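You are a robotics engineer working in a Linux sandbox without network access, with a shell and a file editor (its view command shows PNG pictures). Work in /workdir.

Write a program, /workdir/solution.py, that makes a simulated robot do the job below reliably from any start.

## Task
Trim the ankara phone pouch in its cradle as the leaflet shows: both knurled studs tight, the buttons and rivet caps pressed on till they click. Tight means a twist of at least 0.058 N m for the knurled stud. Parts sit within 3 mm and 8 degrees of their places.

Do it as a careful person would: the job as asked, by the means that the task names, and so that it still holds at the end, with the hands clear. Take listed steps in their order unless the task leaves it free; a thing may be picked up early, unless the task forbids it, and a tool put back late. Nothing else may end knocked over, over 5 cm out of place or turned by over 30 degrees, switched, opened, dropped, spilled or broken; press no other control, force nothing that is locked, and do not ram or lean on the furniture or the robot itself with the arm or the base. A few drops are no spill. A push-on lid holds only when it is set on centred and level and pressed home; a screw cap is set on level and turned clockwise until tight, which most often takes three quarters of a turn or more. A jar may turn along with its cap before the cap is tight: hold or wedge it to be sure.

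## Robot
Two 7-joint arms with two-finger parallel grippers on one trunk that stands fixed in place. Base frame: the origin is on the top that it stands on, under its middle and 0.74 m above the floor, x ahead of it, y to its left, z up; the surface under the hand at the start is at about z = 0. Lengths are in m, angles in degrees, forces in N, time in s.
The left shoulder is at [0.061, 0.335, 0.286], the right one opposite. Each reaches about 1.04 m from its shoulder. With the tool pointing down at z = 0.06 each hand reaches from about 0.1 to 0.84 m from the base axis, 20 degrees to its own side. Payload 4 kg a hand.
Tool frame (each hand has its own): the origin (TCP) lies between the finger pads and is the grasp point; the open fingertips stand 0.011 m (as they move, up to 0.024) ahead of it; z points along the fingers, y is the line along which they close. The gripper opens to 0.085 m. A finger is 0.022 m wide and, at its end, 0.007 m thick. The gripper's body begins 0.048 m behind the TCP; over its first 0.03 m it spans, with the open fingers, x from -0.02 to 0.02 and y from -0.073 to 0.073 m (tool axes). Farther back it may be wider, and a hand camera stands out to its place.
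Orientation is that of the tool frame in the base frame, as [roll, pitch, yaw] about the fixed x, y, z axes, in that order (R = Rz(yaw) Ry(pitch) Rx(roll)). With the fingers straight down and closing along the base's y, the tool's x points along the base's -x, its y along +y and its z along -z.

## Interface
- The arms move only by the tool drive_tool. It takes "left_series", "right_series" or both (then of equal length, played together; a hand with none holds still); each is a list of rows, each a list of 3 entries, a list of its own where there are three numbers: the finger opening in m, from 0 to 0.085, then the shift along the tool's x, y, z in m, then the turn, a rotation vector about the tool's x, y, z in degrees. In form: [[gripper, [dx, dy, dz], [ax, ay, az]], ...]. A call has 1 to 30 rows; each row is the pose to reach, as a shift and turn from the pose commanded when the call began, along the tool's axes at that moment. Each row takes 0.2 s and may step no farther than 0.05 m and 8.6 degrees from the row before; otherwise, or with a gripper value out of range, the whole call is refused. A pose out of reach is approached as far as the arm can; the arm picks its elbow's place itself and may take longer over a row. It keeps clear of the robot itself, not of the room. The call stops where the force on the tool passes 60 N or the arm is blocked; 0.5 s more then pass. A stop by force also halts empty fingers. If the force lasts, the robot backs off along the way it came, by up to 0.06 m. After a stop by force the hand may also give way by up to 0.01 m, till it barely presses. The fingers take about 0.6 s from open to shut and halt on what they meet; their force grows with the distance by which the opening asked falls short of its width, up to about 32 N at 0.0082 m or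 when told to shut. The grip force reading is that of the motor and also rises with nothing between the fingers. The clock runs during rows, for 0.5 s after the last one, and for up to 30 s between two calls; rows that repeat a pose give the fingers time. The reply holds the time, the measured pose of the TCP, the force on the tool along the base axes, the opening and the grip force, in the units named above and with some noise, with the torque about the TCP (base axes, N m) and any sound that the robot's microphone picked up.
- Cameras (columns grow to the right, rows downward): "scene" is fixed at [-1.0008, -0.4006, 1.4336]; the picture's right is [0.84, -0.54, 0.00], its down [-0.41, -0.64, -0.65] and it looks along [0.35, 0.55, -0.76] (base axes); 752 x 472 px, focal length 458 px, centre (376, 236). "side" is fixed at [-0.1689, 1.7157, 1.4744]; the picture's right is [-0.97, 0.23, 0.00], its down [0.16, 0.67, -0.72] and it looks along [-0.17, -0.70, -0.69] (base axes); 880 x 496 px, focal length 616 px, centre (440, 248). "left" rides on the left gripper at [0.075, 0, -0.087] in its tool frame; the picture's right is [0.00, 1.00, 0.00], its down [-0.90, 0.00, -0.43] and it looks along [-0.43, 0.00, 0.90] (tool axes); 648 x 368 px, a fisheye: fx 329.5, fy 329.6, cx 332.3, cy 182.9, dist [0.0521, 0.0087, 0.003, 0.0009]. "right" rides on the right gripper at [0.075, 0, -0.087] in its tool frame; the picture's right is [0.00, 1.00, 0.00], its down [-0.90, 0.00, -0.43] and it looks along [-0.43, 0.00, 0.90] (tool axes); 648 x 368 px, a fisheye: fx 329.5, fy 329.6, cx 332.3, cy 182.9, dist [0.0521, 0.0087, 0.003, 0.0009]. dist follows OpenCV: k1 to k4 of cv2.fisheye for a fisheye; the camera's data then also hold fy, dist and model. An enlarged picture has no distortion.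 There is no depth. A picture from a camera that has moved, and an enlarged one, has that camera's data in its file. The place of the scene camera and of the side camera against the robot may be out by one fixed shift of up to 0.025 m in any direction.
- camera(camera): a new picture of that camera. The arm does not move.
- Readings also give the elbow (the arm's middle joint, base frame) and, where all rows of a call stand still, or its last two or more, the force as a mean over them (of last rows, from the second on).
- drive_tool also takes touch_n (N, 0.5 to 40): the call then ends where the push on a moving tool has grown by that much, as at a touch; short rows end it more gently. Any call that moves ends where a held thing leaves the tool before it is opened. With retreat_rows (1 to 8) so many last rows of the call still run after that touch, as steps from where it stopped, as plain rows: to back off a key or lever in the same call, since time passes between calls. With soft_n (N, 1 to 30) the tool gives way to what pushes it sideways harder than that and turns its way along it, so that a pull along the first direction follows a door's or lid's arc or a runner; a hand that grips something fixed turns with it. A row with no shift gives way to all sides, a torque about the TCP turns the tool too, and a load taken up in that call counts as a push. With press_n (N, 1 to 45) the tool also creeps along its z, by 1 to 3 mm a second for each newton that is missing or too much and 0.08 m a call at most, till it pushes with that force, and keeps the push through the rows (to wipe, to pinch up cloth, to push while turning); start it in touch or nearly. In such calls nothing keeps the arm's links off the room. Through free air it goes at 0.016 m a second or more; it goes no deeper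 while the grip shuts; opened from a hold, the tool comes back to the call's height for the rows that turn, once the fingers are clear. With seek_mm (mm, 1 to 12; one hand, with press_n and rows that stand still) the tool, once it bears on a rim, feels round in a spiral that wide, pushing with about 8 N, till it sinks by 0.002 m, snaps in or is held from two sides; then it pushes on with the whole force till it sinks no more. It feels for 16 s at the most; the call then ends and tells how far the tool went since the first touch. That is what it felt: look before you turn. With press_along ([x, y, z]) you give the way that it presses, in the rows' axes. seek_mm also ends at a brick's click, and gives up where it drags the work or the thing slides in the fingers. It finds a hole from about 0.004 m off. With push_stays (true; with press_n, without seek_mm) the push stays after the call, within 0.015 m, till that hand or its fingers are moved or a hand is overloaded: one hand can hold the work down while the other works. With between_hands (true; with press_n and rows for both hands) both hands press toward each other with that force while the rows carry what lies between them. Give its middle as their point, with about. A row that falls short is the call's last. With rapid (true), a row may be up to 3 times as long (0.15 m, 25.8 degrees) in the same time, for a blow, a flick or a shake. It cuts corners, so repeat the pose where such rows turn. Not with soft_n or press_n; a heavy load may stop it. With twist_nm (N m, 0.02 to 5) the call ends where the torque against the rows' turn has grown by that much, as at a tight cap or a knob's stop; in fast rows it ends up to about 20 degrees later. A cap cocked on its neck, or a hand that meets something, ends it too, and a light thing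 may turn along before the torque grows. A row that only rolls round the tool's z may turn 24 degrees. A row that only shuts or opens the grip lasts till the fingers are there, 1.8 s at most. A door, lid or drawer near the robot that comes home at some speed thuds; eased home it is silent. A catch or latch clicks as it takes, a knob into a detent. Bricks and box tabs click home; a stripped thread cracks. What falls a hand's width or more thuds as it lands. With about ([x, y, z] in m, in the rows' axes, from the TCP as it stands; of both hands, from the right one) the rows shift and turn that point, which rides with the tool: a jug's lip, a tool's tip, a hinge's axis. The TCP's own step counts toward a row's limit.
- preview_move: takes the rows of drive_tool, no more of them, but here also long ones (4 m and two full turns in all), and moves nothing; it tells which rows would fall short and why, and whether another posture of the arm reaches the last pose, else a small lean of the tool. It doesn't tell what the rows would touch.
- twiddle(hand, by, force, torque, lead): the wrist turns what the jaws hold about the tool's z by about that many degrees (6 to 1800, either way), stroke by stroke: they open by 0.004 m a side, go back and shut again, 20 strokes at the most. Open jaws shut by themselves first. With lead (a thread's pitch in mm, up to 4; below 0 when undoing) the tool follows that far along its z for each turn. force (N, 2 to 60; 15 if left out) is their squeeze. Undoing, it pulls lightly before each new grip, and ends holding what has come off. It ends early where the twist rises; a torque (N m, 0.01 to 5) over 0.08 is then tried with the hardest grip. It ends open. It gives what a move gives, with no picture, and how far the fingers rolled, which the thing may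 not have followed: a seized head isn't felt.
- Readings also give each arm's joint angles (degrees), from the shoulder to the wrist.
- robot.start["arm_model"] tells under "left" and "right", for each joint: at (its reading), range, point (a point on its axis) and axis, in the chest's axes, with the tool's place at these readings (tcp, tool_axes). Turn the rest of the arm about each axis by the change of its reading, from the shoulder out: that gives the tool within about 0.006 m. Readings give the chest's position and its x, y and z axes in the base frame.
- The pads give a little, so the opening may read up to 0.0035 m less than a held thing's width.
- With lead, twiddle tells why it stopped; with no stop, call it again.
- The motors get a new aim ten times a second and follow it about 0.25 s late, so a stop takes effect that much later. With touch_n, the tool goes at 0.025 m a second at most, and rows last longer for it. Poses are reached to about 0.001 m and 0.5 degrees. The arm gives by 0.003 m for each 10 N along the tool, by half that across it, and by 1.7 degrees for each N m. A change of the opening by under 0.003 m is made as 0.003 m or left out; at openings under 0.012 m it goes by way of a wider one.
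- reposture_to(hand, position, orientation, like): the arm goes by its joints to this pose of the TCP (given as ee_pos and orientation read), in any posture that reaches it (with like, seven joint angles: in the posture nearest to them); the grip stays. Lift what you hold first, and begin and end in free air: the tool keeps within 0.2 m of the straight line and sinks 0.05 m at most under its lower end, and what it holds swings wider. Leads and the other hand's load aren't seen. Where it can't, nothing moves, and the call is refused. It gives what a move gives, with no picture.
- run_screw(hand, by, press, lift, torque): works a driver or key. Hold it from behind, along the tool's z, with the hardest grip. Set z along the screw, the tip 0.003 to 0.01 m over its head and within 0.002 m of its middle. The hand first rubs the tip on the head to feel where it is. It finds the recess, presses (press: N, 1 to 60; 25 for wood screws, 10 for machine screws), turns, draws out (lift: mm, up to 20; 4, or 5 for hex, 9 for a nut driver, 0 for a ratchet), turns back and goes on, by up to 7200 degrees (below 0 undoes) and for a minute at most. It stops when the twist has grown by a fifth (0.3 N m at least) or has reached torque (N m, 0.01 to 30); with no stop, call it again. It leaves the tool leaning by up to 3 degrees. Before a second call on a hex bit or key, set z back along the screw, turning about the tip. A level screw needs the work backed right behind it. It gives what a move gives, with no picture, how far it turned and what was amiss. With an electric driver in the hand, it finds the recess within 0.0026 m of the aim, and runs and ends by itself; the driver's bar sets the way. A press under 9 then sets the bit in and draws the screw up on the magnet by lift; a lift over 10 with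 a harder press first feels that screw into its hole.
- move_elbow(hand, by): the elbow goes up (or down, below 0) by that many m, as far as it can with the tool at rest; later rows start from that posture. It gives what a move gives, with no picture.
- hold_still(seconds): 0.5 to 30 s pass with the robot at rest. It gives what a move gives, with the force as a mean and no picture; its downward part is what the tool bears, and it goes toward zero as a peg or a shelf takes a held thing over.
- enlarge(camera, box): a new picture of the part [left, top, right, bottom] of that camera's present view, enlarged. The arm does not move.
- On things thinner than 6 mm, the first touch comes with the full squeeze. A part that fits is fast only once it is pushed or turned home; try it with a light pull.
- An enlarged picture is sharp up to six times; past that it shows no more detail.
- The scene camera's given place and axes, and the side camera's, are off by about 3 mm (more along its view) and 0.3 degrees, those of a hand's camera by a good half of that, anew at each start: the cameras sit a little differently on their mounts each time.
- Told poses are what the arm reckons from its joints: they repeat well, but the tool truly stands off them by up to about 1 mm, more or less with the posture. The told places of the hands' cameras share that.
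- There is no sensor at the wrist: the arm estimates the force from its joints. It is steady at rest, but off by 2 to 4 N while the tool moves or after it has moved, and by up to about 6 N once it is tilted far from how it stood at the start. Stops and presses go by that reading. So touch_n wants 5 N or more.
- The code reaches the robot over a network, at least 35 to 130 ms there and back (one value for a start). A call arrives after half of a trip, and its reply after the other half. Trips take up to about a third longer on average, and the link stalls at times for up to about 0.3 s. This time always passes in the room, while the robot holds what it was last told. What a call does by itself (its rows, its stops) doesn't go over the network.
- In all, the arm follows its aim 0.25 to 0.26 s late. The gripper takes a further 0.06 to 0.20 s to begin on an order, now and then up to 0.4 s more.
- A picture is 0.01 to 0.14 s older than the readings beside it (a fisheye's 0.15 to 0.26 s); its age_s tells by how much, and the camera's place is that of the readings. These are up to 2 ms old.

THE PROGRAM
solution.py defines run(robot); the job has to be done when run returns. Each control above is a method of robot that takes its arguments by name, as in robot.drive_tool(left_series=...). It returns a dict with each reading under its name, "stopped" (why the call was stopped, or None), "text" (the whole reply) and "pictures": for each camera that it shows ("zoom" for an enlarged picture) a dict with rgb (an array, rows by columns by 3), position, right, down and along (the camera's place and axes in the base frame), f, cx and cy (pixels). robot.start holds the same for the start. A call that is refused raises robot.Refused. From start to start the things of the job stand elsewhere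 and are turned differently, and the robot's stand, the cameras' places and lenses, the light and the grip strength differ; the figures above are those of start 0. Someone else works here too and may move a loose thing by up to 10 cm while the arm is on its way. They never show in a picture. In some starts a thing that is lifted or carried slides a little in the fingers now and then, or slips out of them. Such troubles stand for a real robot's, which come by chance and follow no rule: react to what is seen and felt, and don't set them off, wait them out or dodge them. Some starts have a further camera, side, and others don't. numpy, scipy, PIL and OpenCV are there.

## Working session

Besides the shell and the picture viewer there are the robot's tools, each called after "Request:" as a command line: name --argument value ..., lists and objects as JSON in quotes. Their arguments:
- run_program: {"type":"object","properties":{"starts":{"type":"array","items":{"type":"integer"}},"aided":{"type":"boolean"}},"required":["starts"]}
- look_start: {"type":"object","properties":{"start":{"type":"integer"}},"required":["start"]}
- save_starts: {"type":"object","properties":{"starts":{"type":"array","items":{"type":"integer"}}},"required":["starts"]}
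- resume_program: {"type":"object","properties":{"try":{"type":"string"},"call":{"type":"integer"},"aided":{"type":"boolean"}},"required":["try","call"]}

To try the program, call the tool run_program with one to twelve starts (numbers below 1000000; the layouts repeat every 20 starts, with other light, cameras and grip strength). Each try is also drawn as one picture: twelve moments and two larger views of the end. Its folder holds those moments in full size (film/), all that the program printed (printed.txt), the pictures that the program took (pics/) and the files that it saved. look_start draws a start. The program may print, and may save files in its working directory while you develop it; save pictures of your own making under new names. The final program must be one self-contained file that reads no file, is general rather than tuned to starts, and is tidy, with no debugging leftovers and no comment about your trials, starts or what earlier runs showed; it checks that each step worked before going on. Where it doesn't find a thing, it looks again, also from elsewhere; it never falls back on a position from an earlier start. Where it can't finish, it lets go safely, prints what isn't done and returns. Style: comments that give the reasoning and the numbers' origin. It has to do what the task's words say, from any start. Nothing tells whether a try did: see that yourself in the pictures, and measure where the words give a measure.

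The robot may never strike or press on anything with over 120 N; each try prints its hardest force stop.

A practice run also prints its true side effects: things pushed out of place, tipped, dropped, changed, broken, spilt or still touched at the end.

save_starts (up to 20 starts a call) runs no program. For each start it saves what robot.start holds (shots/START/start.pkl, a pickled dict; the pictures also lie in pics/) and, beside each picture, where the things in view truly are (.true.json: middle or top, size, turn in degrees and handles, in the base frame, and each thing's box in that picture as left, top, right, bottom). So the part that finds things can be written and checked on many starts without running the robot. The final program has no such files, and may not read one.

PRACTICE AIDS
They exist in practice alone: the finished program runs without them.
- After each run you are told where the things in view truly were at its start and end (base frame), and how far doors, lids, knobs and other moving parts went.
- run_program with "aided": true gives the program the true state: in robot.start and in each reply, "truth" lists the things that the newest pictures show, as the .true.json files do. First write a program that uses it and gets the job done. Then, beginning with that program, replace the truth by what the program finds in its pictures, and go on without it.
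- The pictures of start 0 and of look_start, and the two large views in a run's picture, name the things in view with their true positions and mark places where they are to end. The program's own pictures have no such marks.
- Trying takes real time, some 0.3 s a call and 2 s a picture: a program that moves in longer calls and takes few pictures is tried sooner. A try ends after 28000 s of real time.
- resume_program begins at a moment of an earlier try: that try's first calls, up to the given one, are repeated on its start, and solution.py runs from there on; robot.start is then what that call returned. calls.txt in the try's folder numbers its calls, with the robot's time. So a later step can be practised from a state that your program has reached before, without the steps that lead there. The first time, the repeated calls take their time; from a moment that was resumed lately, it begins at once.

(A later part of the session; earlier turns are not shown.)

Request:
run_program --starts '[0,2,3,4,5,6,7,8,11,12,14,19]' --aided true

```text
start 0: the program ran to its end; ended at 235 s after 155 calls; force stops 0; side effects: none; picture: runs/012_start0/film.png
truly, at the start (base frame, m): dotted pocket band middle [0.377, 0.34, 0.019], turned -90.0 degrees; yellow closing tab middle [0.287, -0.041, 0.019], turned -90.0 degrees; strap loop middle [0.362, -0.024, 0.019], turned -90.0 degrees; strap loop middle [0.362, -0.119, 0.019], turned -90.0 degrees; knurled stud middle [0.439, 0.242, 0.015], turned -71.0 degrees; knurled stud middle [0.499, 0.212, 0.006], turned 173.0 degrees; rivet cap middle [0.407, 0.415, 0.021], turned -90.0 degrees; rivet cap middle [0.352, 0.415, 0.021], turned -90.0 degrees; large button middle [0.287, -0.115, 0.023],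 turned -90.0 degrees; green covered button middle [0.272, 0.36, 0.022], turned -90.0 degrees; orange covered button middle [0.272, 0.415, 0.022], turned -90.0 degrees; white covered button middle [0.272, 0.305, 0.022], turned -90.0 degrees; stiffened phone pouch middle [0.302, 0.15, 0.025], turned -90.0 degrees; pouch work board middle [0.342, 0.15, 0.01], turned -90.0 degrees; pouch leaflet middle [0.624, 0.129, 0.133], turned -89.0 degrees; folded green pouch middle [0.26, 0.75, 0.009], turned -86.0 degrees
truly, at the end (base frame, m): dotted pocket band middle [0.377, 0.34, 0.019], turned -90.0 degrees; yellow closing tab middle [0.287, -0.041, 0.019], turned -90.0 degrees; strap loop middle [0.337, 0.091, 0.029], turned -90.0 degrees; strap loop middle [0.267, 0.092, 0.029], turned -90.0 degrees; knurled stud middle [0.337, 0.096, 0.04], turned -69.0 degrees; knurled stud middle [0.499, 0.212, 0.006], turned 173.0 degrees; rivet cap middle [0.407, 0.415, 0.021], turned -90.0 degrees; rivet cap middle [0.352, 0.415, 0.021], turned -90.0 degrees; large button middle [0.287, -0.115, 0.023], turned -90.0 degrees; green covered button middle [0.272, 0.36, 0.022], turned -90.0 degrees; orange covered button middle [0.272, 0.415, 0.022], turned -90.0 degrees; white covered button middle [0.272, 0.305, 0.022], turned -90.0 degrees; folded green pouch middle [0.26, 0.75, 0.009], turned -86.0 degrees; folded orange pouch middle [0.16, 0.715, 0.009], turned -96.0 degrees; coiled strap middle [0.061, 0.731, 0.009], turned 90.0 degrees; pink mailer right lid wing middle [0.283, 0.943, 0.002], turned to 0.0 degrees (shut 90.0, open 0.0)
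truly, parts that move: pink mailer right lid wing turns from 90 (shut) to 0 (open) degrees: 0 at the start, 0 to 0 on the way, 0 at the end
knurled stud the right arm fell short of its aim
for(hand)
    ~~~~~~~~~~~~~~~~~~^^^^^^
  File "solution.py", line 970, in clear_way_for
    self.park(self.left if hand is self.right else self.right)
    ~~~~~~~~~^^^^^^^^^^^^^^^^^^^^^^^^^^^^^^^^^^^^^^^^^^^^^^^^^
  File "solution.py", line 967, in park
    hand.move(*self.route(hand.stance, goal))
    ~~~~~~~~~^^^^^^^^^^^^^^^^^^^^^^^^^^^^^^^^
  File "solution.py", line 1373, in _mv
    try: _move(s, *g, **k)
         ~~~~~^^^^^^^^^^^^
  File "solution.py", line 698, in move
    raise Trouble(f"the {self.side} arm fell short of its aim")
<run_path>.Trouble: the right arm fell short of its aim

start 2: the program ran to its end; ended at 235 s after 151 calls; force stops 0; side effects: none; picture: runs/012_start2/film.png
truly, at the start (base frame, m): dotted pocket band middle [0.377, 0.34, 0.019], turned -90.0 degrees; yellow closing tab middle [0.287, -0.041, 0.019], turned -90.0 degrees; strap loop middle [0.362, -0.024, 0.019], turned -90.0 degrees; strap loop middle [0.362, -0.119, 0.019], turned -90.0 degrees; knurled stud middle [0.449, -0.135, 0.015], turned -169.0 degrees; knurled stud middle [0.418, -0.16, 0.015], turned -165.0 degrees; rivet cap middle [0.407, 0.415, 0.021], turned -90.0 degrees; rivet cap middle [0.352, 0.415, 0.021], turned -90.0 degrees; large button middle [0.287, -0.115, 0.023], turned -90.0 degrees; green covered button middle [0.272, 0.36, 0.022], turned -90.0 degrees; orange covered button middle [0.272, 0.415, 0.022], turned -90.0 degrees; white covered button middle [0.272, 0.305, 0.022], turned -90.0 degrees; stiffened phone pouch middle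 [0.302, 0.15, 0.025], turned -90.0 degrees; pouch work board middle [0.342, 0.15, 0.01], turned -90.0 degrees; pouch leaflet middle [0.61, 0.159, 0.133], turned -89.0 degrees; folded green pouch middle [0.26, 0.75, 0.009], turned -86.0 degrees
truly, at the end (base frame, m): dotted pocket band middle [0.377, 0.34, 0.019], turned -90.0 degrees; yellow closing tab middle [0.287, -0.041, 0.019], turned -90.0 degrees; strap loop middle [0.336, 0.093, 0.029], turned -91.0 degrees; strap loop middle [0.267, 0.094, 0.029], turned -91.0 degrees; knurled stud middle [0.336, 0.097, 0.04], turned -159.0 degrees; knurled stud middle [0.418, -0.16, 0.015], turned -165.0 degrees; rivet cap middle [0.407, 0.415, 0.021], turned -90.0 degrees; rivet cap middle [0.352, 0.415, 0.021], turned -90.0 degrees; large button middle [0.287, -0.115, 0.023], turned -90.0 degrees; green covered button middle [0.272, 0.36, 0.022], turned -90.0 degrees; orange covered button middle [0.272, 0.415, 0.022], turned -90.0 degrees; white covered button middle [0.272, 0.305, 0.022], turned -90.0 degrees; folded green pouch middle [0.26, 0.75, 0.009], turned -86.0 degrees; folded orange pouch middle [0.16, 0.715, 0.009], turned -96.0 degrees; coiled strap middle [0.061, 0.731, 0.009], turned 90.0 degrees; pink mailer right lid wing middle [0.283, 0.943, 0.002], turned to 0.0 degrees (shut 90.0, open 0.0)
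truly, parts that move: pink mailer right lid wing turns from 90 (shut) to 0 (open) degrees: 0 at the start, 0 to 0 on the way, 0 at the end
knurled stud the right arm fell short of its aim
for(hand)
    ~~~~~~~~~~~~~~~~~~^^^^^^
  File "solution.py", line 970, in clear_way_for
    self.park(self.left if hand is self.right else self.right)
    ~~~~~~~~~^^^^^^^^^^^^^^^^^^^^^^^^^^^^^^^^^^^^^^^^^^^^^^^^^
  File "solution.py", line 967, in park
    hand.move(*self.route(hand.stance, goal))
    ~~~~~~~~~^^^^^^^^^^^^^^^^^^^^^^^^^^^^^^^^
  File "solution.py", line 1373, in _mv
    try: _move(s, *g, **k)
         ~~~~~^^^^^^^^^^^^
  File "solution.py", line 698, in move
    raise Trouble(f"the {self.side} arm fell short of its aim")
<run_path>.Trouble: the right arm fell short of its aim

start 3: the program ran to its end; ended at 359 s after 162 calls; force stops 0; side effects: none; picture: runs/012_start3/film.png
truly, at the start (base frame, m): dotted pocket band middle [0.377, 0.34, 0.019], turned -90.0 degrees; yellow closing tab middle [0.287, -0.041, 0.019], turned -90.0 degrees; strap loop middle [0.362, -0.024, 0.019], turned -90.0 degrees; strap loop middle [0.362, -0.119, 0.019], turned -90.0 degrees; knurled stud middle [0.227, 0.093, 0.015], turned 78.0 degrees; knurled stud middle [0.47, -0.208, 0.006], turned -110.0 degrees; rivet cap middle [0.407, 0.415, 0.021], turned -90.0 degrees; rivet cap middle [0.352, 0.415, 0.021], turned -90.0 degrees; large button middle [0.287, -0.115, 0.023], turned -90.0 degrees; green covered button middle [0.272, 0.36, 0.022], turned -90.0 degrees; orange covered button middle [0.272, 0.415, 0.022], turned -90.0 degrees; white covered button middle [0.272, 0.305, 0.022], turned -90.0 degrees; stiffened phone pouch middle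 [0.302, 0.15, 0.025], turned -90.0 degrees; pouch work board middle [0.342, 0.15, 0.01], turned -90.0 degrees; pouch leaflet middle [0.602, 0.142, 0.133], turned -94.0 degrees; folded green pouch middle [0.26, 0.75, 0.009], turned -86.0 degrees
truly, at the end (base frame, m): dotted pocket band middle [0.378, 0.335, 0.019], turned -90.0 degrees; yellow closing tab middle [0.289, -0.046, 0.019], turned -90.0 degrees; strap loop middle [0.34, 0.087, 0.029], turned -89.0 degrees; strap loop middle [0.27, 0.087, 0.029], turned -90.0 degrees; knurled stud middle [0.229, 0.088, 0.015], turned 78.0 degrees; knurled stud middle [0.339, 0.091, 0.037], turned -112.0 degrees; rivet cap middle [0.408, 0.411, 0.021], turned -90.0 degrees; rivet cap middle [0.353, 0.41, 0.021], turned -90.0 degrees; large button middle [0.289, -0.12, 0.023], turned -90.0 degrees; green covered button middle [0.273, 0.355, 0.022], turned -90.0 degrees; orange covered button middle [0.273, 0.41, 0.022], turned -90.0 degrees; white covered button middle [0.273, 0.3, 0.022], turned -90.0 degrees; folded green pouch middle [0.26, 0.75, 0.009], turned -86.0 degrees; folded orange pouch middle [0.16, 0.715, 0.009], turned -96.0 degrees; coiled strap middle [0.06, 0.731, 0.009], turned 90.0 degrees; pink mailer right lid wing middle [0.283, 0.943, 0.002], turned to 0.0 degrees (shut 90.0, open 0.0)
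truly, parts that move: pink mailer right lid wing turns from 90 (shut) to 0 (open) degrees: 0 at the start, 0 to 0 on the way, 0 at the end
knurled stud the right arm fell short of its aim
for(hand)
    ~~~~~~~~~~~~~~~~~~^^^^^^
  File "solution.py", line 970, in clear_way_for
    self.park(self.left if hand is self.right else self.right)
    ~~~~~~~~~^^^^^^^^^^^^^^^^^^^^^^^^^^^^^^^^^^^^^^^^^^^^^^^^^
  File "solution.py", line 967, in park
    hand.move(*self.route(hand.stance, goal))
    ~~~~~~~~~^^^^^^^^^^^^^^^^^^^^^^^^^^^^^^^^
  File "solution.py", line 1373, in _mv
    try: _move(s, *g, **k)
         ~~~~~^^^^^^^^^^^^
  File "solution.py", line 698, in move
    raise Trouble(f"the {self.side} arm fell short of its aim")
<run_path>.Trouble: the right arm fell short of its aim

start 4: the program ran to its end; ended at 526 s after 236 calls; force stops 0; side effects: none; picture: runs/012_start4/film.png
truly, at the start (base frame, m): dotted pocket band middle [0.327, 0.39, 0.019], turned -90.0 degrees; yellow closing tab middle [0.237, 0.009, 0.019], turned -90.0 degrees; strap loop middle [0.312, 0.026, 0.019], turned -90.0 degrees; strap loop middle [0.312, -0.069, 0.019], turned -90.0 degrees; knurled stud middle [0.176, -0.193, 0.006], turned 97.0 degrees; knurled stud middle [0.146, 0.152, 0.006], turned 167.0 degrees; rivet cap middle [0.357, 0.465, 0.021], turned -90.0 degrees; rivet cap middle [0.302, 0.465, 0.021], turned -90.0 degrees; large button middle [0.237, -0.065, 0.023], turned -90.0 degrees; green covered button middle [0.222, 0.41, 0.022], turned -90.0 degrees; orange covered button middle [0.222, 0.465, 0.022], turned -90.0 degrees; white covered button middle [0.222, 0.355, 0.022], turned -90.0 degrees; pouch leaflet middle [0.543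, 0.251, 0.133], turned -90.0 degrees; pouch work board middle [0.292, 0.2, 0.01], turned -90.0 degrees; stiffened phone pouch middle [0.252, 0.2, 0.025], turned -90.0 degrees; folded green pouch middle [0.21, 0.8, 0.009], turned -86.0 degrees
truly, at the end (base frame, m): dotted pocket band middle [0.327, 0.39, 0.019], turned -90.0 degrees; yellow closing tab middle [0.237, 0.009, 0.019], turned -90.0 degrees; strap loop middle [0.286, 0.142, 0.029], turned -89.0 degrees; strap loop middle [0.216, 0.143, 0.029], turned -90.0 degrees; knurled stud middle [0.216, 0.147, 0.04], turned 99.0 degrees; knurled stud middle [0.286, 0.147, 0.037], turned 143.0 degrees; rivet cap middle [0.357, 0.465, 0.021], turned -90.0 degrees; rivet cap middle [0.302, 0.465, 0.021], turned -90.0 degrees; large button middle [0.237, -0.065, 0.023], turned -90.0 degrees; green covered button middle [0.222, 0.41, 0.022], turned -90.0 degrees; orange covered button middle [0.222, 0.465, 0.022], turned -90.0 degrees; white covered button middle [0.222, 0.355, 0.022], turned -90.0 degrees; stiffened phone pouch middle [0.251, 0.2, 0.025], turned -90.0 degrees; pouch work board middle [0.292, 0.2, 0.01], turned -90.0 degrees; pouch leaflet middle [0.543, 0.251, 0.133], turned -90.0 degrees; folded green pouch middle [0.21, 0.8, 0.009], turned -86.0 degrees
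knurled stud the right arm fell short of its aim
for(hand)
    ~~~~~~~~~~~~~~~~~~^^^^^^
  File "solution.py", line 970, in clear_way_for
    self.park(self.left if hand is self.right else self.right)
    ~~~~~~~~~^^^^^^^^^^^^^^^^^^^^^^^^^^^^^^^^^^^^^^^^^^^^^^^^^
  File "solution.py", line 967, in park
    hand.move(*self.route(hand.stance, goal))
    ~~~~~~~~~^^^^^^^^^^^^^^^^^^^^^^^^^^^^^^^^
  File "solution.py", line 1373, in _mv
    try: _move(s, *g, **k)
         ~~~~~^^^^^^^^^^^^
  File "solution.py", line 698, in move
    raise Trouble(f"the {self.side} arm fell short of its aim")
<run_path>.Trouble: the right arm fell short of its aim

start 5: the program ran to its end; ended at 233 s after 155 calls; force stops 0; side effects: none; picture: runs/012_start5/film.png
truly, at the start (base frame, m): dotted pocket band middle [0.377, 0.39, 0.019], turned -90.0 degrees; yellow closing tab middle [0.287, 0.009, 0.019], turned -90.0 degrees; strap loop middle [0.362, 0.026, 0.019], turned -90.0 degrees; strap loop middle [0.362, -0.069, 0.019], turned -90.0 degrees; knurled stud middle [0.134, 0.004, 0.006], turned -68.0 degrees; knurled stud middle [0.409, -0.101, 0.015], turned -65.0 degrees; rivet cap middle [0.407, 0.465, 0.021], turned -90.0 degrees; rivet cap middle [0.352, 0.465, 0.021], turned -90.0 degrees; large button middle [0.287, -0.065, 0.023], turned -90.0 degrees; green covered button middle [0.272, 0.41, 0.022], turned -90.0 degrees; orange covered button middle [0.272, 0.465, 0.022], turned -90.0 degrees; white covered button middle [0.272, 0.355, 0.022], turned -90.0 degrees; stiffened phone pouch middle [0.302, 0.2, 0.025], turned -90.0 degrees; pouch work board middle [0.342, 0.2, 0.01], turned -90.0 degrees; pouch leaflet middle [0.609, 0.196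, 0.133], turned -92.0 degrees; folded green pouch middle [0.26, 0.8, 0.009], turned -86.0 degrees
truly, at the end (base frame, m): dotted pocket band middle [0.377, 0.39, 0.019], turned -90.0 degrees; yellow closing tab middle [0.287, 0.009, 0.019], turned -90.0 degrees; strap loop middle [0.336, 0.142, 0.029], turned -91.0 degrees; strap loop middle [0.266, 0.142, 0.029], turned -91.0 degrees; knurled stud middle [0.337, 0.145, 0.04], turned -68.0 degrees; knurled stud middle [0.409, -0.101, 0.015], turned -65.0 degrees; rivet cap middle [0.407, 0.465, 0.021], turned -90.0 degrees; rivet cap middle [0.352, 0.465, 0.021], turned -90.0 degrees; large button middle [0.287, -0.065, 0.023], turned -90.0 degrees; green covered button middle [0.272, 0.41, 0.022], turned -90.0 degrees; orange covered button middle [0.272, 0.465, 0.022], turned -90.0 degrees; white covered button middle [0.272, 0.355, 0.022], turned -90.0 degrees; folded green pouch middle [0.26, 0.8, 0.009], turned -86.0 degrees; folded orange pouch middle [0.16, 0.765, 0.009], turned -96.0 degrees; coiled strap middle [0.061, 0.781, 0.009], turned 90.0 degrees
knurled stud the right arm fell short of its aim
for(hand)
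    ~~~~~~~~~~~~~~~~~~^^^^^^
  File "solution.py", line 970, in clear_way_for
    self.park(self.left if hand is self.right else self.right)
    ~~~~~~~~~^^^^^^^^^^^^^^^^^^^^^^^^^^^^^^^^^^^^^^^^^^^^^^^^^
  File "solution.py", line 967, in park
    hand.move(*self.route(hand.stance, goal))
    ~~~~~~~~~^^^^^^^^^^^^^^^^^^^^^^^^^^^^^^^^
  File "solution.py", line 1373, in _mv
    try: _move(s, *g, **k)
         ~~~~~^^^^^^^^^^^^
  File "solution.py", line 698, in move
    raise Trouble(f"the {self.side} arm fell short of its aim")
<run_path>.Trouble: the right arm fell short of its aim

start 6: the program ran to its end; ended at 246 s after 146 calls; force stops 0; side effects: none; picture: runs/012_start6/film.png
truly, at the start (base frame, m): dotted pocket band middle [0.377, 0.34, 0.019], turned -90.0 degrees; yellow closing tab middle [0.287, -0.041, 0.019], turned -90.0 degrees; strap loop middle [0.362, -0.024, 0.019], turned -90.0 degrees; strap loop middle [0.362, -0.119, 0.019], turned -90.0 degrees; knurled stud middle [0.412, 0.039, 0.015], turned 61.0 degrees; knurled stud middle [0.579, -0.099, 0.006], turned -29.0 degrees; rivet cap middle [0.407, 0.415, 0.021], turned -90.0 degrees; rivet cap middle [0.352, 0.415, 0.021], turned -90.0 degrees; large button middle [0.287, -0.115, 0.023], turned -90.0 degrees; green covered button middle [0.272, 0.36, 0.022], turned -90.0 degrees; orange covered button middle [0.272, 0.415, 0.022], turned -90.0 degrees; white covered button middle [0.272, 0.305, 0.022], turned -90.0 degrees; stiffened phone pouch middle [0.302, 0.15, 0.025], turned -90.0 degrees; pouch work board middle [0.342, 0.15, 0.01], turned -90.0 degrees; pouch leaflet middle [0.624, 0.192, 0.133], turned -92.0 degrees
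truly, at the end (base frame, m): dotted pocket band middle [0.377, 0.34, 0.019], turned -90.0 degrees; yellow closing tab middle [0.287, -0.041, 0.019], turned -90.0 degrees; strap loop middle [0.267, 0.093, 0.029], turned -90.0 degrees; strap loop middle [0.336, 0.092, 0.029], turned -91.0 degrees; knurled stud middle [0.412, 0.039, 0.015], turned 61.0 degrees; knurled stud middle [0.337, 0.096, 0.04], turned -23.0 degrees; rivet cap middle [0.407, 0.415, 0.021], turned -90.0 degrees; rivet cap middle [0.352, 0.415, 0.021], turned -90.0 degrees; large button middle [0.287, -0.115, 0.023], turned -90.0 degrees; green covered button middle [0.272, 0.36, 0.022], turned -90.0 degrees; orange covered button middle [0.272, 0.415, 0.022], turned -90.0 degrees; white covered button middle [0.272, 0.305, 0.022], turned -90.0 degrees; folded green pouch middle [0.26, 0.75, 0.009], turned -86.0 degrees; folded orange pouch middle [0.16, 0.715, 0.009], turned -96.0 degrees; coiled strap middle [0.061, 0.731, 0.009], turned 90.0 degrees; pink mailer right lid wing middle [0.283, 0.943, 0.002], turned to 0.0 degrees (shut 90.0, open 0.0)
truly, parts that move: pink mailer right lid wing turns from 90 (shut) to 0 (open) degrees: 0 at the start, 0 to 0 on the way, 0 at the end
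knurled stud the right arm fell short of its aim
for(hand)
    ~~~~~~~~~~~~~~~~~~^^^^^^
  File "solution.py", line 970, in clear_way_for
    self.park(self.left if hand is self.right else self.right)
    ~~~~~~~~~^^^^^^^^^^^^^^^^^^^^^^^^^^^^^^^^^^^^^^^^^^^^^^^^^
  File "solution.py", line 967, in park
    hand.move(*self.route(hand.stance, goal))
    ~~~~~~~~~^^^^^^^^^^^^^^^^^^^^^^^^^^^^^^^^
  File "solution.py", line 1373, in _mv
    try: _move(s, *g, **k)
         ~~~~~^^^^^^^^^^^^
  File "solution.py", line 698, in move
    raise Trouble(f"the {self.side} arm fell short of its aim")
<run_path>.Trouble: the right arm fell short of its aim

start 7: the program ran to its end; ended at 1094 s after 619 calls; force stops 0; side effects: none; picture: runs/012_start7/film.png
truly, at the start (base frame, m): dotted pocket band middle [0.377, 0.44, 0.019], turned -90.0 degrees; yellow closing tab middle [0.287, 0.059, 0.019], turned -90.0 degrees; strap loop middle [0.362, 0.076, 0.019], turned -90.0 degrees; strap loop middle [0.362, -0.019, 0.019], turned -90.0 degrees; knurled stud middle [0.403, -0.117, 0.006], turned -88.0 degrees; knurled stud middle [0.428, 0.113, 0.015], turned 85.0 degrees; rivet cap middle [0.407, 0.515, 0.021], turned -90.0 degrees; rivet cap middle [0.352, 0.515, 0.021], turned -90.0 degrees; large button middle [0.287, -0.015, 0.023], turned -90.0 degrees; green covered button middle [0.272, 0.46, 0.022], turned -90.0 degrees; orange covered button middle [0.272, 0.515, 0.022], turned -90.0 degrees; white covered button middle [0.272, 0.405, 0.022], turned -90.0 degrees; pouch leaflet middle [0.608, 0.258, 0.133], turned -92.0 degrees; pouch work board middle [0.342, 0.25, 0.01], turned -90.0 degrees; stiffened phone pouch middle [0.302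, 0.25, 0.025], turned -90.0 degrees
truly, at the end (base frame, m): dotted pocket band middle [0.302, 0.307, 0.029], turned -89.0 degrees; yellow closing tab middle [0.304, 0.194, 0.029], turned -89.0 degrees; strap loop middle [0.268, 0.191, 0.029], turned -90.0 degrees; strap loop middle [0.338, 0.192, 0.029], turned -90.0 degrees; knurled stud middle [0.338, 0.196, 0.037], turned -103.0 degrees; knurled stud middle [0.268, 0.195, 0.037], turned 64.0 degrees; rivet cap middle [0.268, 0.306, 0.037], turned -93.0 degrees; rivet cap middle [0.336, 0.307, 0.035], turned -91.0 degrees; large button middle [0.303, 0.211, 0.037], turned -90.0 degrees; green covered button middle [0.272, 0.257, 0.032], turned -89.0 degrees; orange covered button middle [0.303, 0.258, 0.032], turned -90.0 degrees; white covered button middle [0.334, 0.258, 0.032], turned -89.0 degrees; folded green pouch middle [0.26, 0.85, 0.009], turned -86.0 degrees; folded orange pouch middle [0.16, 0.815, 0.009], turned -96.0 degrees
strap loop the strap loop is not in the fingers
rivet cap the pouch's print is not recognised

start 8: the program ran to its end; ended at 1076 s after 613 calls; force stops 0; side effects: none; picture: runs/012_start8/film.png
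truly, at the start (base frame, m): dotted pocket band middle [0.377, 0.44, 0.019], turned -90.0 degrees; yellow closing tab middle [0.287, 0.059, 0.019], turned -90.0 degrees; strap loop middle [0.362, 0.076, 0.019], turned -90.0 degrees; strap loop middle [0.362, -0.019, 0.019], turned -90.0 degrees; knurled stud middle [0.41, 0.145, 0.015], turned -8.0 degrees; knurled stud middle [0.184, 0.033, 0.006], turned -14.0 degrees; rivet cap middle [0.407, 0.515, 0.021], turned -90.0 degrees; rivet cap middle [0.352, 0.515, 0.021], turned -90.0 degrees; large button middle [0.287, -0.015, 0.023], turned -90.0 degrees; green covered button middle [0.272, 0.46, 0.022], turned -90.0 degrees; orange covered button middle [0.272, 0.515, 0.022], turned -90.0 degrees; white covered button middle [0.272, 0.405, 0.022], turned -90.0 degrees; stiffened phone pouch middle [0.302, 0.25, 0.025], turned -90.0 degrees; pouch work board middle [0.342, 0.25, 0.01], turned -90.0 degrees; pouch leaflet middle [0.598, 0.34, 0.133], turned -88.0 degrees
truly, at the end (base frame, m): dotted pocket band middle [0.302, 0.308, 0.029], turned -90.0 degrees; yellow closing tab middle [0.304, 0.195, 0.029], turned -90.0 degrees; strap loop middle [0.269, 0.192, 0.029], turned -89.0 degrees; strap loop middle [0.339, 0.192, 0.029], turned -89.0 degrees; knurled stud middle [0.269, 0.196, 0.037], turned -28.0 degrees; knurled stud middle [0.339, 0.197, 0.037], turned -39.0 degrees; rivet cap middle [0.269, 0.307, 0.037], turned -90.0 degrees; rivet cap middle [0.337, 0.308, 0.035], turned -94.0 degrees; large button middle [0.304, 0.212, 0.037], turned -90.0 degrees; green covered button middle [0.272, 0.258, 0.032], turned -88.0 degrees; orange covered button middle [0.303, 0.259, 0.032], turned -89.0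 degrees; white covered button middle [0.334, 0.259, 0.032], turned -89.0 degrees; folded green pouch middle [0.26, 0.85, 0.009], turned -86.0 degrees; folded orange pouch middle [0.16, 0.815, 0.009], turned -96.0 degrees; pouch leaflet middle [0.598, 0.34, 0.133], turned -88.0 degrees
strap loop ng left the tool; the commanded pose is now the measured one
rivet cap the pouch's print is not recognised

start 11: the program ran to its end; ended at 243 s after 155 calls; force stops 0; side effects: none; picture: runs/012_start11/film.png
truly, at the start (base frame, m): dotted pocket band middle [0.327, 0.34, 0.019], turned -90.0 degrees; yellow closing tab middle [0.237, -0.041, 0.019], turned -90.0 degrees; strap loop middle [0.312, -0.024, 0.019], turned -90.0 degrees; strap loop middle [0.312, -0.119, 0.019], turned -90.0 degrees; knurled stud middle [0.445, 0.025, 0.006], turned -28.0 degrees; knurled stud middle [0.11, -0.017, 0.006], turned -147.0 degrees; rivet cap middle [0.357, 0.415, 0.021], turned -90.0 degrees; rivet cap middle [0.302, 0.415, 0.021], turned -90.0 degrees; large button middle [0.237, -0.115, 0.023], turned -90.0 degrees; green covered button middle [0.222, 0.36, 0.022], turned -90.0 degrees; orange covered button middle [0.222, 0.415, 0.022], turned -90.0 degrees; white covered button middle [0.222, 0.305, 0.022], turned -90.0 degrees; pouch leaflet middle [0.565, 0.15, 0.133], turned -90.0 degrees; folded green pouch middle [0.21, 0.75, 0.009], turned -86.0 degrees; stiffened phone pouch middle [0.252, 0.15, 0.025], turned -90.0 degrees; pouch work board middle [0.292, 0.15, 0.01], turned -90.0 degrees
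truly, at the end (base frame, m): dotted pocket band middle [0.327, 0.34, 0.019], turned -90.0 degrees; yellow closing tab middle [0.237, -0.041, 0.019], turned -90.0 degrees; strap loop middle [0.216, 0.094, 0.029], turned -91.0 degrees; strap loop middle [0.286, 0.093, 0.029], turned -91.0 degrees; knurled stud middle [0.286, 0.097, 0.04], turned -98.0 degrees; knurled stud middle [0.11, -0.017, 0.006], turned -147.0 degrees; rivet cap middle [0.357, 0.415, 0.021], turned -90.0 degrees; rivet cap middle [0.302, 0.415, 0.021], turned -90.0 degrees; large button middle [0.237, -0.115, 0.023], turned -90.0 degrees; green covered button middle [0.222, 0.36, 0.022], turned -90.0 degrees; orange covered button middle [0.222, 0.415, 0.022], turned -90.0 degrees; white covered button middle [0.222, 0.305, 0.022], turned -90.0 degrees; stiffened phone pouch middle [0.252, 0.15, 0.025], turned -91.0 degrees; pouch work board middle [0.292, 0.15, 0.01], turned -90.0 degrees; pouch leaflet middle [0.565, 0.15, 0.133], turned -90.0 degrees; folded green pouch middle [0.21, 0.75, 0.009], turned -86.0 degrees
knurled stud the right arm fell short of its aim
for(hand)
    ~~~~~~~~~~~~~~~~~~^^^^^^
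  File "solution.py", line 970, in clear_way_for
    self.park(self.left if hand is self.right else self.right)
    ~~~~~~~~~^^^^^^^^^^^^^^^^^^^^^^^^^^^^^^^^^^^^^^^^^^^^^^^^^
  File "solution.py", line 967, in park
    hand.move(*self.route(hand.stance, goal))
    ~~~~~~~~~^^^^^^^^^^^^^^^^^^^^^^^^^^^^^^^^
  File "solution.py", line 1373, in _mv
    try: _move(s, *g, **k)
         ~~~~~^^^^^^^^^^^^
  File "solution.py", line 698, in move
    raise Trouble(f"the {self.side} arm fell short of its aim")
<run_path>.Trouble: the right arm fell short of its aim

start 12: the program ran to its end; ended at 361 s after 167 calls; force stops 0; side effects: none; picture: runs/012_start12/film.png
truly, at the start (base frame, m): dotted pocket band middle [0.377, 0.34, 0.019], turned -90.0 degrees; yellow closing tab middle [0.287, -0.041, 0.019], turned -90.0 degrees; strap loop middle [0.362, -0.024, 0.019], turned -90.0 degrees; strap loop middle [0.362, -0.119, 0.019], turned -90.0 degrees; knurled stud middle [0.491, 0.213, 0.006], turned -5.0 degrees; knurled stud middle [0.164, -0.097, 0.006], turned -80.0 degrees; rivet cap middle [0.407, 0.415, 0.021], turned -90.0 degrees; rivet cap middle [0.352, 0.415, 0.021], turned -90.0 degrees; large button middle [0.287, -0.115, 0.023], turned -90.0 degrees; green covered button middle [0.272, 0.36, 0.022], turned -90.0 degrees; orange covered button middle [0.272, 0.415, 0.022], turned -90.0 degrees; white covered button middle [0.272, 0.305, 0.022], turned -90.0 degrees; stiffened phone pouch middle [0.302, 0.15, 0.025], turned -90.0 degrees; pouch work board middle [0.342, 0.15, 0.01], turned -90.0 degrees; pouch leaflet middle [0.615, 0.16, 0.133], turned -91.0 degrees; folded green pouch middle [0.26, 0.75, 0.009], turned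 -86.0 degrees
truly, at the end (base frame, m): dotted pocket band middle [0.377, 0.34, 0.019], turned -90.0 degrees; yellow closing tab middle [0.287, -0.041, 0.019], turned -90.0 degrees; strap loop middle [0.336, 0.092, 0.029], turned -92.0 degrees; strap loop middle [0.267, 0.093, 0.029], turned -90.0 degrees; knurled stud middle [0.337, 0.095, 0.037], turned -83.0 degrees; knurled stud middle [0.164, -0.097, 0.006], turned -80.0 degrees; rivet cap middle [0.407, 0.415, 0.021], turned -90.0 degrees; rivet cap middle [0.352, 0.415, 0.021], turned -90.0 degrees; large button middle [0.287, -0.115, 0.023], turned -90.0 degrees; green covered button middle [0.272, 0.36, 0.022], turned -90.0 degrees; orange covered button middle [0.272, 0.415, 0.022], turned -90.0 degrees; white covered button middle [0.272, 0.305, 0.022], turned -90.0 degrees; folded green pouch middle [0.26, 0.75, 0.009], turned -86.0 degrees; folded orange pouch middle [0.16, 0.715, 0.009], turned -96.0 degrees; coiled strap middle [0.061, 0.731, 0.009], turned 90.0 degrees; pink mailer right lid wing middle [0.283, 0.943, 0.002], turned to 0.0 degrees (shut 90.0, open 0.0)
truly, parts that move: pink mailer right lid wing turns from 90 (shut) to 0 (open) degrees: 0 at the start, 0 to 0 on the way, 0 at the end
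knurled stud the right arm fell short of its aim
for(hand)
    ~~~~~~~~~~~~~~~~~~^^^^^^
  File "solution.py", line 970, in clear_way_for
    self.park(self.left if hand is self.right else self.right)
    ~~~~~~~~~^^^^^^^^^^^^^^^^^^^^^^^^^^^^^^^^^^^^^^^^^^^^^^^^^
  File "solution.py", line 967, in park
    hand.move(*self.route(hand.stance, goal))
    ~~~~~~~~~^^^^^^^^^^^^^^^^^^^^^^^^^^^^^^^^
  File "solution.py", line 1373, in _mv
    try: _move(s, *g, **k)
         ~~~~~^^^^^^^^^^^^
  File "solution.py", line 698, in move
    raise Trouble(f"the {self.side} arm fell short of its aim")
<run_path>.Trouble: the right arm fell short of its aim

start 14: the program ran to its end; ended at 223 s after 149 calls; force stops 0; side effects: none; picture: runs/012_start14/film.png
truly, at the start (base frame, m): dotted pocket band middle [0.377, 0.39, 0.019], turned -90.0 degrees; yellow closing tab middle [0.287, 0.009, 0.019], turned -90.0 degrees; strap loop middle [0.362, 0.026, 0.019], turned -90.0 degrees; strap loop middle [0.362, -0.069, 0.019], turned -90.0 degrees; knurled stud middle [0.214, 0.247, 0.015], turned -151.0 degrees; knurled stud middle [0.249, -0.097, 0.015], turned -35.0 degrees; rivet cap middle [0.407, 0.465, 0.021], turned -90.0 degrees; rivet cap middle [0.352, 0.465, 0.021], turned -90.0 degrees; large button middle [0.287, -0.065, 0.023], turned -90.0 degrees; green covered button middle [0.272, 0.41, 0.022], turned -90.0 degrees; orange covered button middle [0.272, 0.465, 0.022], turned -90.0 degrees; white covered button middle [0.272, 0.355, 0.022], turned -90.0 degrees; pouch leaflet middle [0.609, 0.28, 0.133], turned -88.0 degrees; stiffened phone pouch middle [0.302, 0.2, 0.025], turned -90.0 degrees; pouch work board middle [0.342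, 0.2, 0.01], turned -90.0 degrees; folded green pouch middle [0.26, 0.8, 0.009], turned -86.0 degrees
truly, at the end (base frame, m): dotted pocket band middle [0.377, 0.39, 0.019], turned -90.0 degrees; yellow closing tab middle [0.287, 0.009, 0.019], turned -90.0 degrees; strap loop middle [0.336, 0.144, 0.029], turned -91.0 degrees; strap loop middle [0.266, 0.145, 0.029], turned -90.0 degrees; knurled stud middle [0.214, 0.247, 0.015], turned -151.0 degrees; knurled stud middle [0.336, 0.147, 0.04], turned -33.0 degrees; rivet cap middle [0.407, 0.465, 0.021], turned -90.0 degrees; rivet cap middle [0.352, 0.465, 0.021], turned -90.0 degrees; large button middle [0.287, -0.065, 0.023], turned -90.0 degrees; green covered button middle [0.272, 0.41, 0.022], turned -90.0 degrees; orange covered button middle [0.272, 0.465, 0.022], turned -90.0 degrees; white covered button middle [0.272, 0.355, 0.022], turned -90.0 degrees; folded green pouch middle [0.26, 0.8, 0.009], turned -86.0 degrees; folded orange pouch middle [0.16, 0.765, 0.009], turned -96.0 degrees; coiled strap middle [0.061, 0.781, 0.009], turned 90.0 degrees
knurled stud the right arm fell short of its aim
for(hand)
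    ~~~~~~~~~~~~~~~~~~^^^^^^
  File "solution.py", line 970, in clear_way_for
    self.park(self.left if hand is self.right else self.right)
    ~~~~~~~~~^^^^^^^^^^^^^^^^^^^^^^^^^^^^^^^^^^^^^^^^^^^^^^^^^
  File "solution.py", line 967, in park
    hand.move(*self.route(hand.stance, goal))
    ~~~~~~~~~^^^^^^^^^^^^^^^^^^^^^^^^^^^^^^^^
  File "solution.py", line 1373, in _mv
    try: _move(s, *g, **k)
         ~~~~~^^^^^^^^^^^^
  File "solution.py", line 698, in move
    raise Trouble(f"the {self.side} arm fell short of its aim")
<run_path>.Trouble: the right arm fell short of its aim

start 19: the program ran to its end; ended at 283 s after 153 calls; force stops 0; side effects: none; picture: runs/012_start19/film.png
truly, at the start (base frame, m): dotted pocket band middle [0.377, 0.34, 0.019], turned -90.0 degrees; yellow closing tab middle [0.287, -0.041, 0.019], turned -90.0 degrees; strap loop middle [0.362, -0.024, 0.019], turned -90.0 degrees; strap loop middle [0.362, -0.119, 0.019], turned -90.0 degrees; knurled stud middle [0.365, 0.281, 0.015], turned -85.0 degrees; knurled stud middle [0.224, -0.039, 0.015], turned -113.0 degrees; rivet cap middle [0.407, 0.415, 0.021], turned -90.0 degrees; rivet cap middle [0.352, 0.415, 0.021], turned -90.0 degrees; large button middle [0.287, -0.115, 0.023], turned -90.0 degrees; green covered button middle [0.272, 0.36, 0.022], turned -90.0 degrees; orange covered button middle [0.272, 0.415, 0.022], turned -90.0 degrees; white covered button middle [0.272, 0.305, 0.022], turned -90.0 degrees; stiffened phone pouch middle [0.302, 0.15, 0.025], turned -90.0 degrees; pouch work board middle [0.342, 0.15, 0.01], turned -90.0 degrees; pouch leaflet middle [0.611, 0.104, 0.133], turned -96.0 degrees; folded green pouch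 middle [0.26, 0.75, 0.009], turned -86.0 degrees
truly, at the end (base frame, m): dotted pocket band middle [0.377, 0.34, 0.019], turned -90.0 degrees; yellow closing tab middle [0.287, -0.041, 0.019], turned -90.0 degrees; strap loop middle [0.267, 0.094, 0.029], turned -90.0 degrees; strap loop middle [0.336, 0.094, 0.029], turned -91.0 degrees; knurled stud middle [0.336, 0.098, 0.038], turned -84.0 degrees; knurled stud middle [0.224, -0.039, 0.015], turned -113.0 degrees; rivet cap middle [0.407, 0.415, 0.021], turned -90.0 degrees; rivet cap middle [0.352, 0.415, 0.021], turned -90.0 degrees; large button middle [0.287, -0.115, 0.023], turned -90.0 degrees; green covered button middle [0.272, 0.36, 0.022], turned -90.0 degrees; orange covered button middle [0.272, 0.415, 0.022], turned -90.0 degrees; white covered button middle [0.272, 0.305, 0.022], turned -90.0 degrees; folded green pouch middle [0.26, 0.75, 0.009], turned -86.0 degrees; folded orange pouch middle [0.16, 0.715, 0.009], turned -96.0 degrees; coiled strap middle [0.061, 0.731, 0.009], turned 90.0 degrees; pink mailer right lid wing middle [0.283, 0.943, 0.002], turned to 0.0 degrees (shut 90.0, open 0.0)
truly, parts that move: pink mailer right lid wing turns from 90 (shut) to 0 (open) degrees: 0 at the start, 0 to 0 on the way, 0 at the end
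knurled stud the right arm fell short of its aim
for(hand)
    ~~~~~~~~~~~~~~~~~~^^^^^^
  File "solution.py", line 970, in clear_way_for
    self.park(self.left if hand is self.right else self.right)
    ~~~~~~~~~^^^^^^^^^^^^^^^^^^^^^^^^^^^^^^^^^^^^^^^^^^^^^^^^^
  File "solution.py", line 967, in park
    hand.move(*self.route(hand.stance, goal))
    ~~~~~~~~~^^^^^^^^^^^^^^^^^^^^^^^^^^^^^^^^
  File "solution.py", line 1373, in _mv
    try: _move(s, *g, **k)
         ~~~~~^^^^^^^^^^^^
  File "solution.py", line 698, in move
    raise Trouble(f"the {self.side} arm fell short of its aim")
<run_path>.Trouble: the right arm fell short of its aim
```

```bash
cd /workdir; for k in 0 2 3 4 19; do echo "== $k"; grep -A3 -B1 "twiddle\|move failed" runs/012_start$k/trace.txt | grep "twiddle\|move failed" | cut -c1-230 | sed "s/{'by.*lead': 0.7}//" | head -9; done
```

```text
== 0
 143   221   twiddle  z=[0.3375, 0.0955, 0.0586] F=[0.9, 0.7, -1.1] heard=None rolled=720.0 stop=None
 145   226   move failed: aim S(337.5,95.5,58.6 y-90 l0) at S(337.1,96.5,58.6 y5 l-0) joints [96.0, 87.2, 103.9, 94.2, -86.2, 103.5, -175.6]
 155   234   move failed: aim S(350.0,-300.0,300.0 y-90 l0) at S(345.8,-267.6,297.8 y-68 l-2) joints [62.5, 65.4, 138.6, 110.7, -44.0, 117.4, -175.6]
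== 2
 139   222   twiddle  z=[0.3359, 0.0969, 0.0581] F=[1.4, -0.5, 0.0] heard=None rolled=720.0 stop=None
 141   226   move failed: aim S(335.9,96.9,58.1 y-135 l0) at S(335.9,96.9,58.2 y6 l-0) joints [96.2, 87.7, 104.4, 94.0, -86.3, 103.8, -175.5]
 151   235   move failed: aim S(350.0,-300.0,300.0 y-90 l0) at S(345.4,-267.5,297.7 y-67 l-2) joints [62.4, 65.3, 138.3, 110.7, -43.9, 117.4, -175.4]
== 3
 139   232   twiddle  z=[0.3398, 0.0906, 0.0593] F=[0.5, -0.3, -1.1] heard=None rolled=720.0 stop=None
 145   290   twiddle  z=[0.3405, 0.0912, 0.059] F=[1.7, 0.5, 0.0] heard=None rolled=720.0 stop=None
 150   347   twiddle  z=[0.3403, 0.0898, 0.0586] F=[1.5, -1.3, 0.6] heard=None rolled=720.0 stop=None
 152   350   move failed: aim S(340.3,89.8,58.6 y-135 l0) at S(337.7,88.9,57.9 y5 l0) joints [95.9, 85.0, 101.1, 94.7, -83.7, 101.0, -175.3]
 162   359   move failed: aim S(350.0,-300.0,300.0 y-90 l0) at S(343.4,-271.0,298.0 y-69 l-2) joints [61.8, 65.2, 139.0, 111.4, -43.7, 117.5, -175.1]
== 4
 150   248   twiddle  z=[0.2877, 0.1484, 0.0575] F=[0.9, -0.7, 1.2] heard=None rolled=720.0 stop=None
 157   312   twiddle  z=[0.2861, 0.1483, 0.0598] F=[1.8, -0.1, 0.4] heard=None rolled=720.0 stop=None
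 164   375   twiddle  z=[0.2869, 0.1483, 0.0594] F=[0.9, -1.1, 0.7] heard=None rolled=720.0 stop=None
 171   392   twiddle  z=[0.289, 0.1486, 0.0604] F=[0.8, 0.2, 0.2] heard=None rolled=2.0 stop=the twist at the wrist rose to the torque asked for
 177   408   twiddle  z=[0.2881, 0.1489, 0.0599] F=[1.5, 0.5, 0.7] heard=None rolled=2.0 stop=the twist at the wrist rose to the torque asked for
 227   520   twiddle  z=[0.2153, 0.1473, 0.0591] F=[2.2, -0.1, 1.4] heard=None rolled=720.0 stop=None
 229   523   move failed: aim S(215.3,147.3,59.1 y-90 l0) at S(214.9,147.8,59.3 y36 l-0) joints [103.9, 53.6, 55.8, 95.2, -50.3, 59.5, -175.4]
 236   526   move failed: aim S(350.0,-300.0,300.0 y-90 l0) at S(215.1,147.2,67.9 y36 l-0) joints [104.1, 52.8, 56.3, 95.0, -49.4, 60.3, -175.9]
== 19
 134   212   twiddle  z=[0.3363, 0.0972, 0.0597] F=[-1.7, -0.3, 0.2] heard=None rolled=720.0 stop=None
 141   271   twiddle  z=[0.3359, 0.0971, 0.0595] F=[-2.1, -1.0, 1.2] heard=None rolled=720.0 stop=None
 143   274   move failed: aim S(335.9,97.1,59.5 y-135 l0) at S(335.9,97.1,59.1 y6 l-0) joints [95.8, 88.5, 105.7, 94.1, -87.4, 105.4, -175.4]
 153   283   move failed: aim S(350.0,-300.0,300.0 y-90 l0) at S(345.5,-265.3,299.8 y-66 l-2) joints [63.2, 65.2, 138.4, 110.4, -43.9, 117.3, -175.4]
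```

```bash
cd /workdir; for k in 7 8; do echo "== $k"; grep -B6 -A22 '!! mount' runs/012_start$k/trace.txt | grep -v "settle\|  loose" | cut -c1-200 | head -64; done
```

```text
== 7
  88   111  inspect  -> P(338.5,201.1,27.0 y-90.1 t0.0)
  90   115  plan  strap-35 P(338.5,201.1,27.0 y-90.1 t0.0) -> Plan(5.0 right S(338.5,204.1,52.5 y-90 l0) S(266.8,204.8,52.0 y-90 l0) a0)
  90   115  > grip  R strap P(338.5,201.1,27.0 y-90.1 t0.0) Plan(5.0 right S(338.5,204.1,52.5 y-90 l0) S(266.8,204.8,52.0 y-90 l0) a0)
  92   120   refit  R strap P(338.5,201.1,27.0 y-90.1 t0.0) 0.0045 -> P(336.6,202.0,27.0 y-90.1 t0.0)  TRUE [362, 76, 19] y-90.0 t0 [337, 193, 29] y-90.0 t0 q=0.80
  97   125   !! hold Trouble: the strap loop is not in the fingers
  97   125  !! grip Trouble: the strap loop is not in the fingers
  97   125 !! mount Trouble: the strap loop is not in the fingers
  97   125 > recover 
  99   128  > survey 
 130   150 > mount  strap-35
 130   150  > inspect  strap P(361.8,84.8,21.0 y90.0 t0.0)
 135   167   measure [V,V] strap [361.8, 84.8, 21.0] -> P(363.9,84.5,17.0 y-90.0 t0.0)  TRUE [362, 76, 19] y-90.0 t0 [339, 194, 29] y-90.0 t0 q=0.92,0.92,0.92,0.84,0.84,0.95
 135   167  inspect  -> P(363.9,84.5,17.0 y-90.0 t0.0)
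 137   171  plan  strap-35 P(363.9,84.5,17.0 y-90.0 t0.0) -> Plan(0.0 right S(363.9,87.5,41.3 y-90 l0) S(266.8,204.8,50.8 y-90 l0) a0)
 137   171  > grip  R strap P(363.9,84.5,17.0 y-90.0 t0.0) Plan(0.0 right S(363.9,87.5,41.3 y-90 l0) S(266.8,204.8,50.8 y-90 l0) a0)
 139   175   refit  R strap P(363.9,84.5,17.0 y-90.0 t0.0) 0.0045 -> P(362.0,85.2,17.0 y-90.0 t0.0)  TRUE [362, 76, 19] y-90.0 t0 [339, 194, 29] y-90.0 t0 q=0.94
 143   180   hold  R strap -> None gap 19.9 F 24
 144   180   refit  R strap P(362.0,85.2,17.0 y-90.0 t0.0) 0.0015 -> P(361.6,85.5,17.0 y-89.9 t0.0)  TRUE [362, 76, 19] y-90.0 t1 [339, 194, 29] y-90.0 t0 q=0.86
 144   180  grip  -> P(-2.7,-0.4,24.6 y179.8 t179.8)
 144   180  > set_down  R strap-35 P(-2.7,-0.4,24.6 y179.8 t179.8) S(266.8,204.8,50.8 y-90 l0)
--
 579  1056   locate True P(304.7,248.4,26.9 y-88.9 t0.0)
 580  1056  height_on_pins  L rivet-34 -> 0.00173  TRUE [268, 306, 37] y-93.0 t0 [336, 307, 35] y-91.0 t0 q=0.67
 580  1056  > press_home  L rivet-34
 584  1064   locate False P(304.7,248.4,26.9 y-88.9 t0.0)
 585  1064   locate False P(304.7,248.4,26.9 y-88.9 t0.0)
 585  1064  !! press_home Trouble: the pouch's print is not recognised
 585  1064 !! mount Trouble: the pouch's print is not recognised
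 585  1064 > recover 
 587  1068  > survey 
== 8
  92   118   refit  R strap P(362.2,83.5,17.0 y-89.9 t0.0) 0.0015 -> P(362.1,83.7,17.0 y-90.1 t0.0)  TRUE [363, 76, 19] y-90.0 t0 [337, 192, 29] y-90.0 t0 q=0.83
  92   118  grip  -> P(-2.9,-0.1,24.9 y-179.9 t179.9)
  92   118  > set_down  R strap-35 P(-2.9,-0.1,24.9 y-179.9 t179.9) S(266.8,203.3,51.4 y-90 l0)
  93   119   drive_tool {} z=[0.3619, 0.0864, 0.0535] F=[-0.4, -1.7, -0.8] heard=None rolled=None stop=stopped in row 4 (right hand): the held thing left the tool; the commanded pose is now the
  93   119   move failed: aim S(361.3,86.3,53.8 y-90 l0) at S(361.9,86.4,53.5 y-90 l0) joints [57.5, 44.2, 5.9, 91.5, -6.0, 44.5, 41.1]
  93   119  !! set_down Trouble: the right arm stopped: stopped in row 4 (right hand): the held thing left the tool; the commanded pose is now the measured one
  93   119 !! mount Trouble: the right arm stopped: stopped in row 4 (right hand): the held thing left the tool; the commanded pose is now the measured one
  93   119 > recover 
  95   122  > survey 
 126   143 > mount  strap-35
 126   143  > inspect  strap P(361.7,80.4,21.0 y90.0 t0.0)
 131   160   measure [V,V] strap [361.7, 80.4, 21.0] -> P(361.8,84.4,17.0 y-90.5 t0.0)  TRUE [364, 75, 19] y-91.0 t0 [337, 192, 29] y-90.0 t0 q=0.69,0.69,0.67,0.65,0.69,0.93
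 131   160  inspect  -> P(361.8,84.4,17.0 y-90.5 t0.0)
 133   165  plan  strap-35 P(361.8,84.4,17.0 y-90.5 t0.0) -> Plan(0.0 right S(361.8,87.4,41.3 y-91 l0) S(266.8,203.3,51.4 y-90 l0) a0)
 133   165  > grip  R strap P(361.8,84.4,17.0 y-90.5 t0.0) Plan(0.0 right S(361.8,87.4,41.3 y-91 l0) S(266.8,203.3,51.4 y-90 l0) a0)
 135   168   refit  R strap P(361.8,84.4,17.0 y-90.5 t0.0) 0.0045 -> P(363.5,83.0,17.0 y-90.6 t0.0)  TRUE [364, 75, 19] y-91.0 t0 [337, 192, 29] y-90.0 t0 q=0.97
 139   173   hold  R strap -> None gap 20.1 F 25
 140   173   refit  R strap P(363.3,83.0,17.0 y-90.6 t0.0) 0.0015 -> P(363.4,82.9,17.0 y-90.8 t0.0)  TRUE [364, 75, 19] y-91.0 t0 [337, 192, 29] y-90.0 t0 q=0.81
 140   173  grip  -> P(-3.0,0.1,24.1 y-179.9 t179.9)
--
 573  1040   locate True P(301.2,249.6,26.4 y-89.2 t0.0)
 574  1040  height_on_pins  L rivet-34 -> 0.001891  TRUE [269, 307, 37] y-90.0 t0 [337, 308, 35] y-94.0 t0 q=0.67
 574  1040  > press_home  L rivet-34
 578  1048   locate False P(301.2,249.6,26.4 y-89.2 t0.0)
 579  1048   locate False P(301.2,249.6,26.4 y-89.2 t0.0)
 579  1048  !! press_home Trouble: the pouch's print is not recognised
 579  1048 !! mount Trouble: the pouch's print is not recognised
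 579  1048 > recover 
 581  1051  > survey 
```

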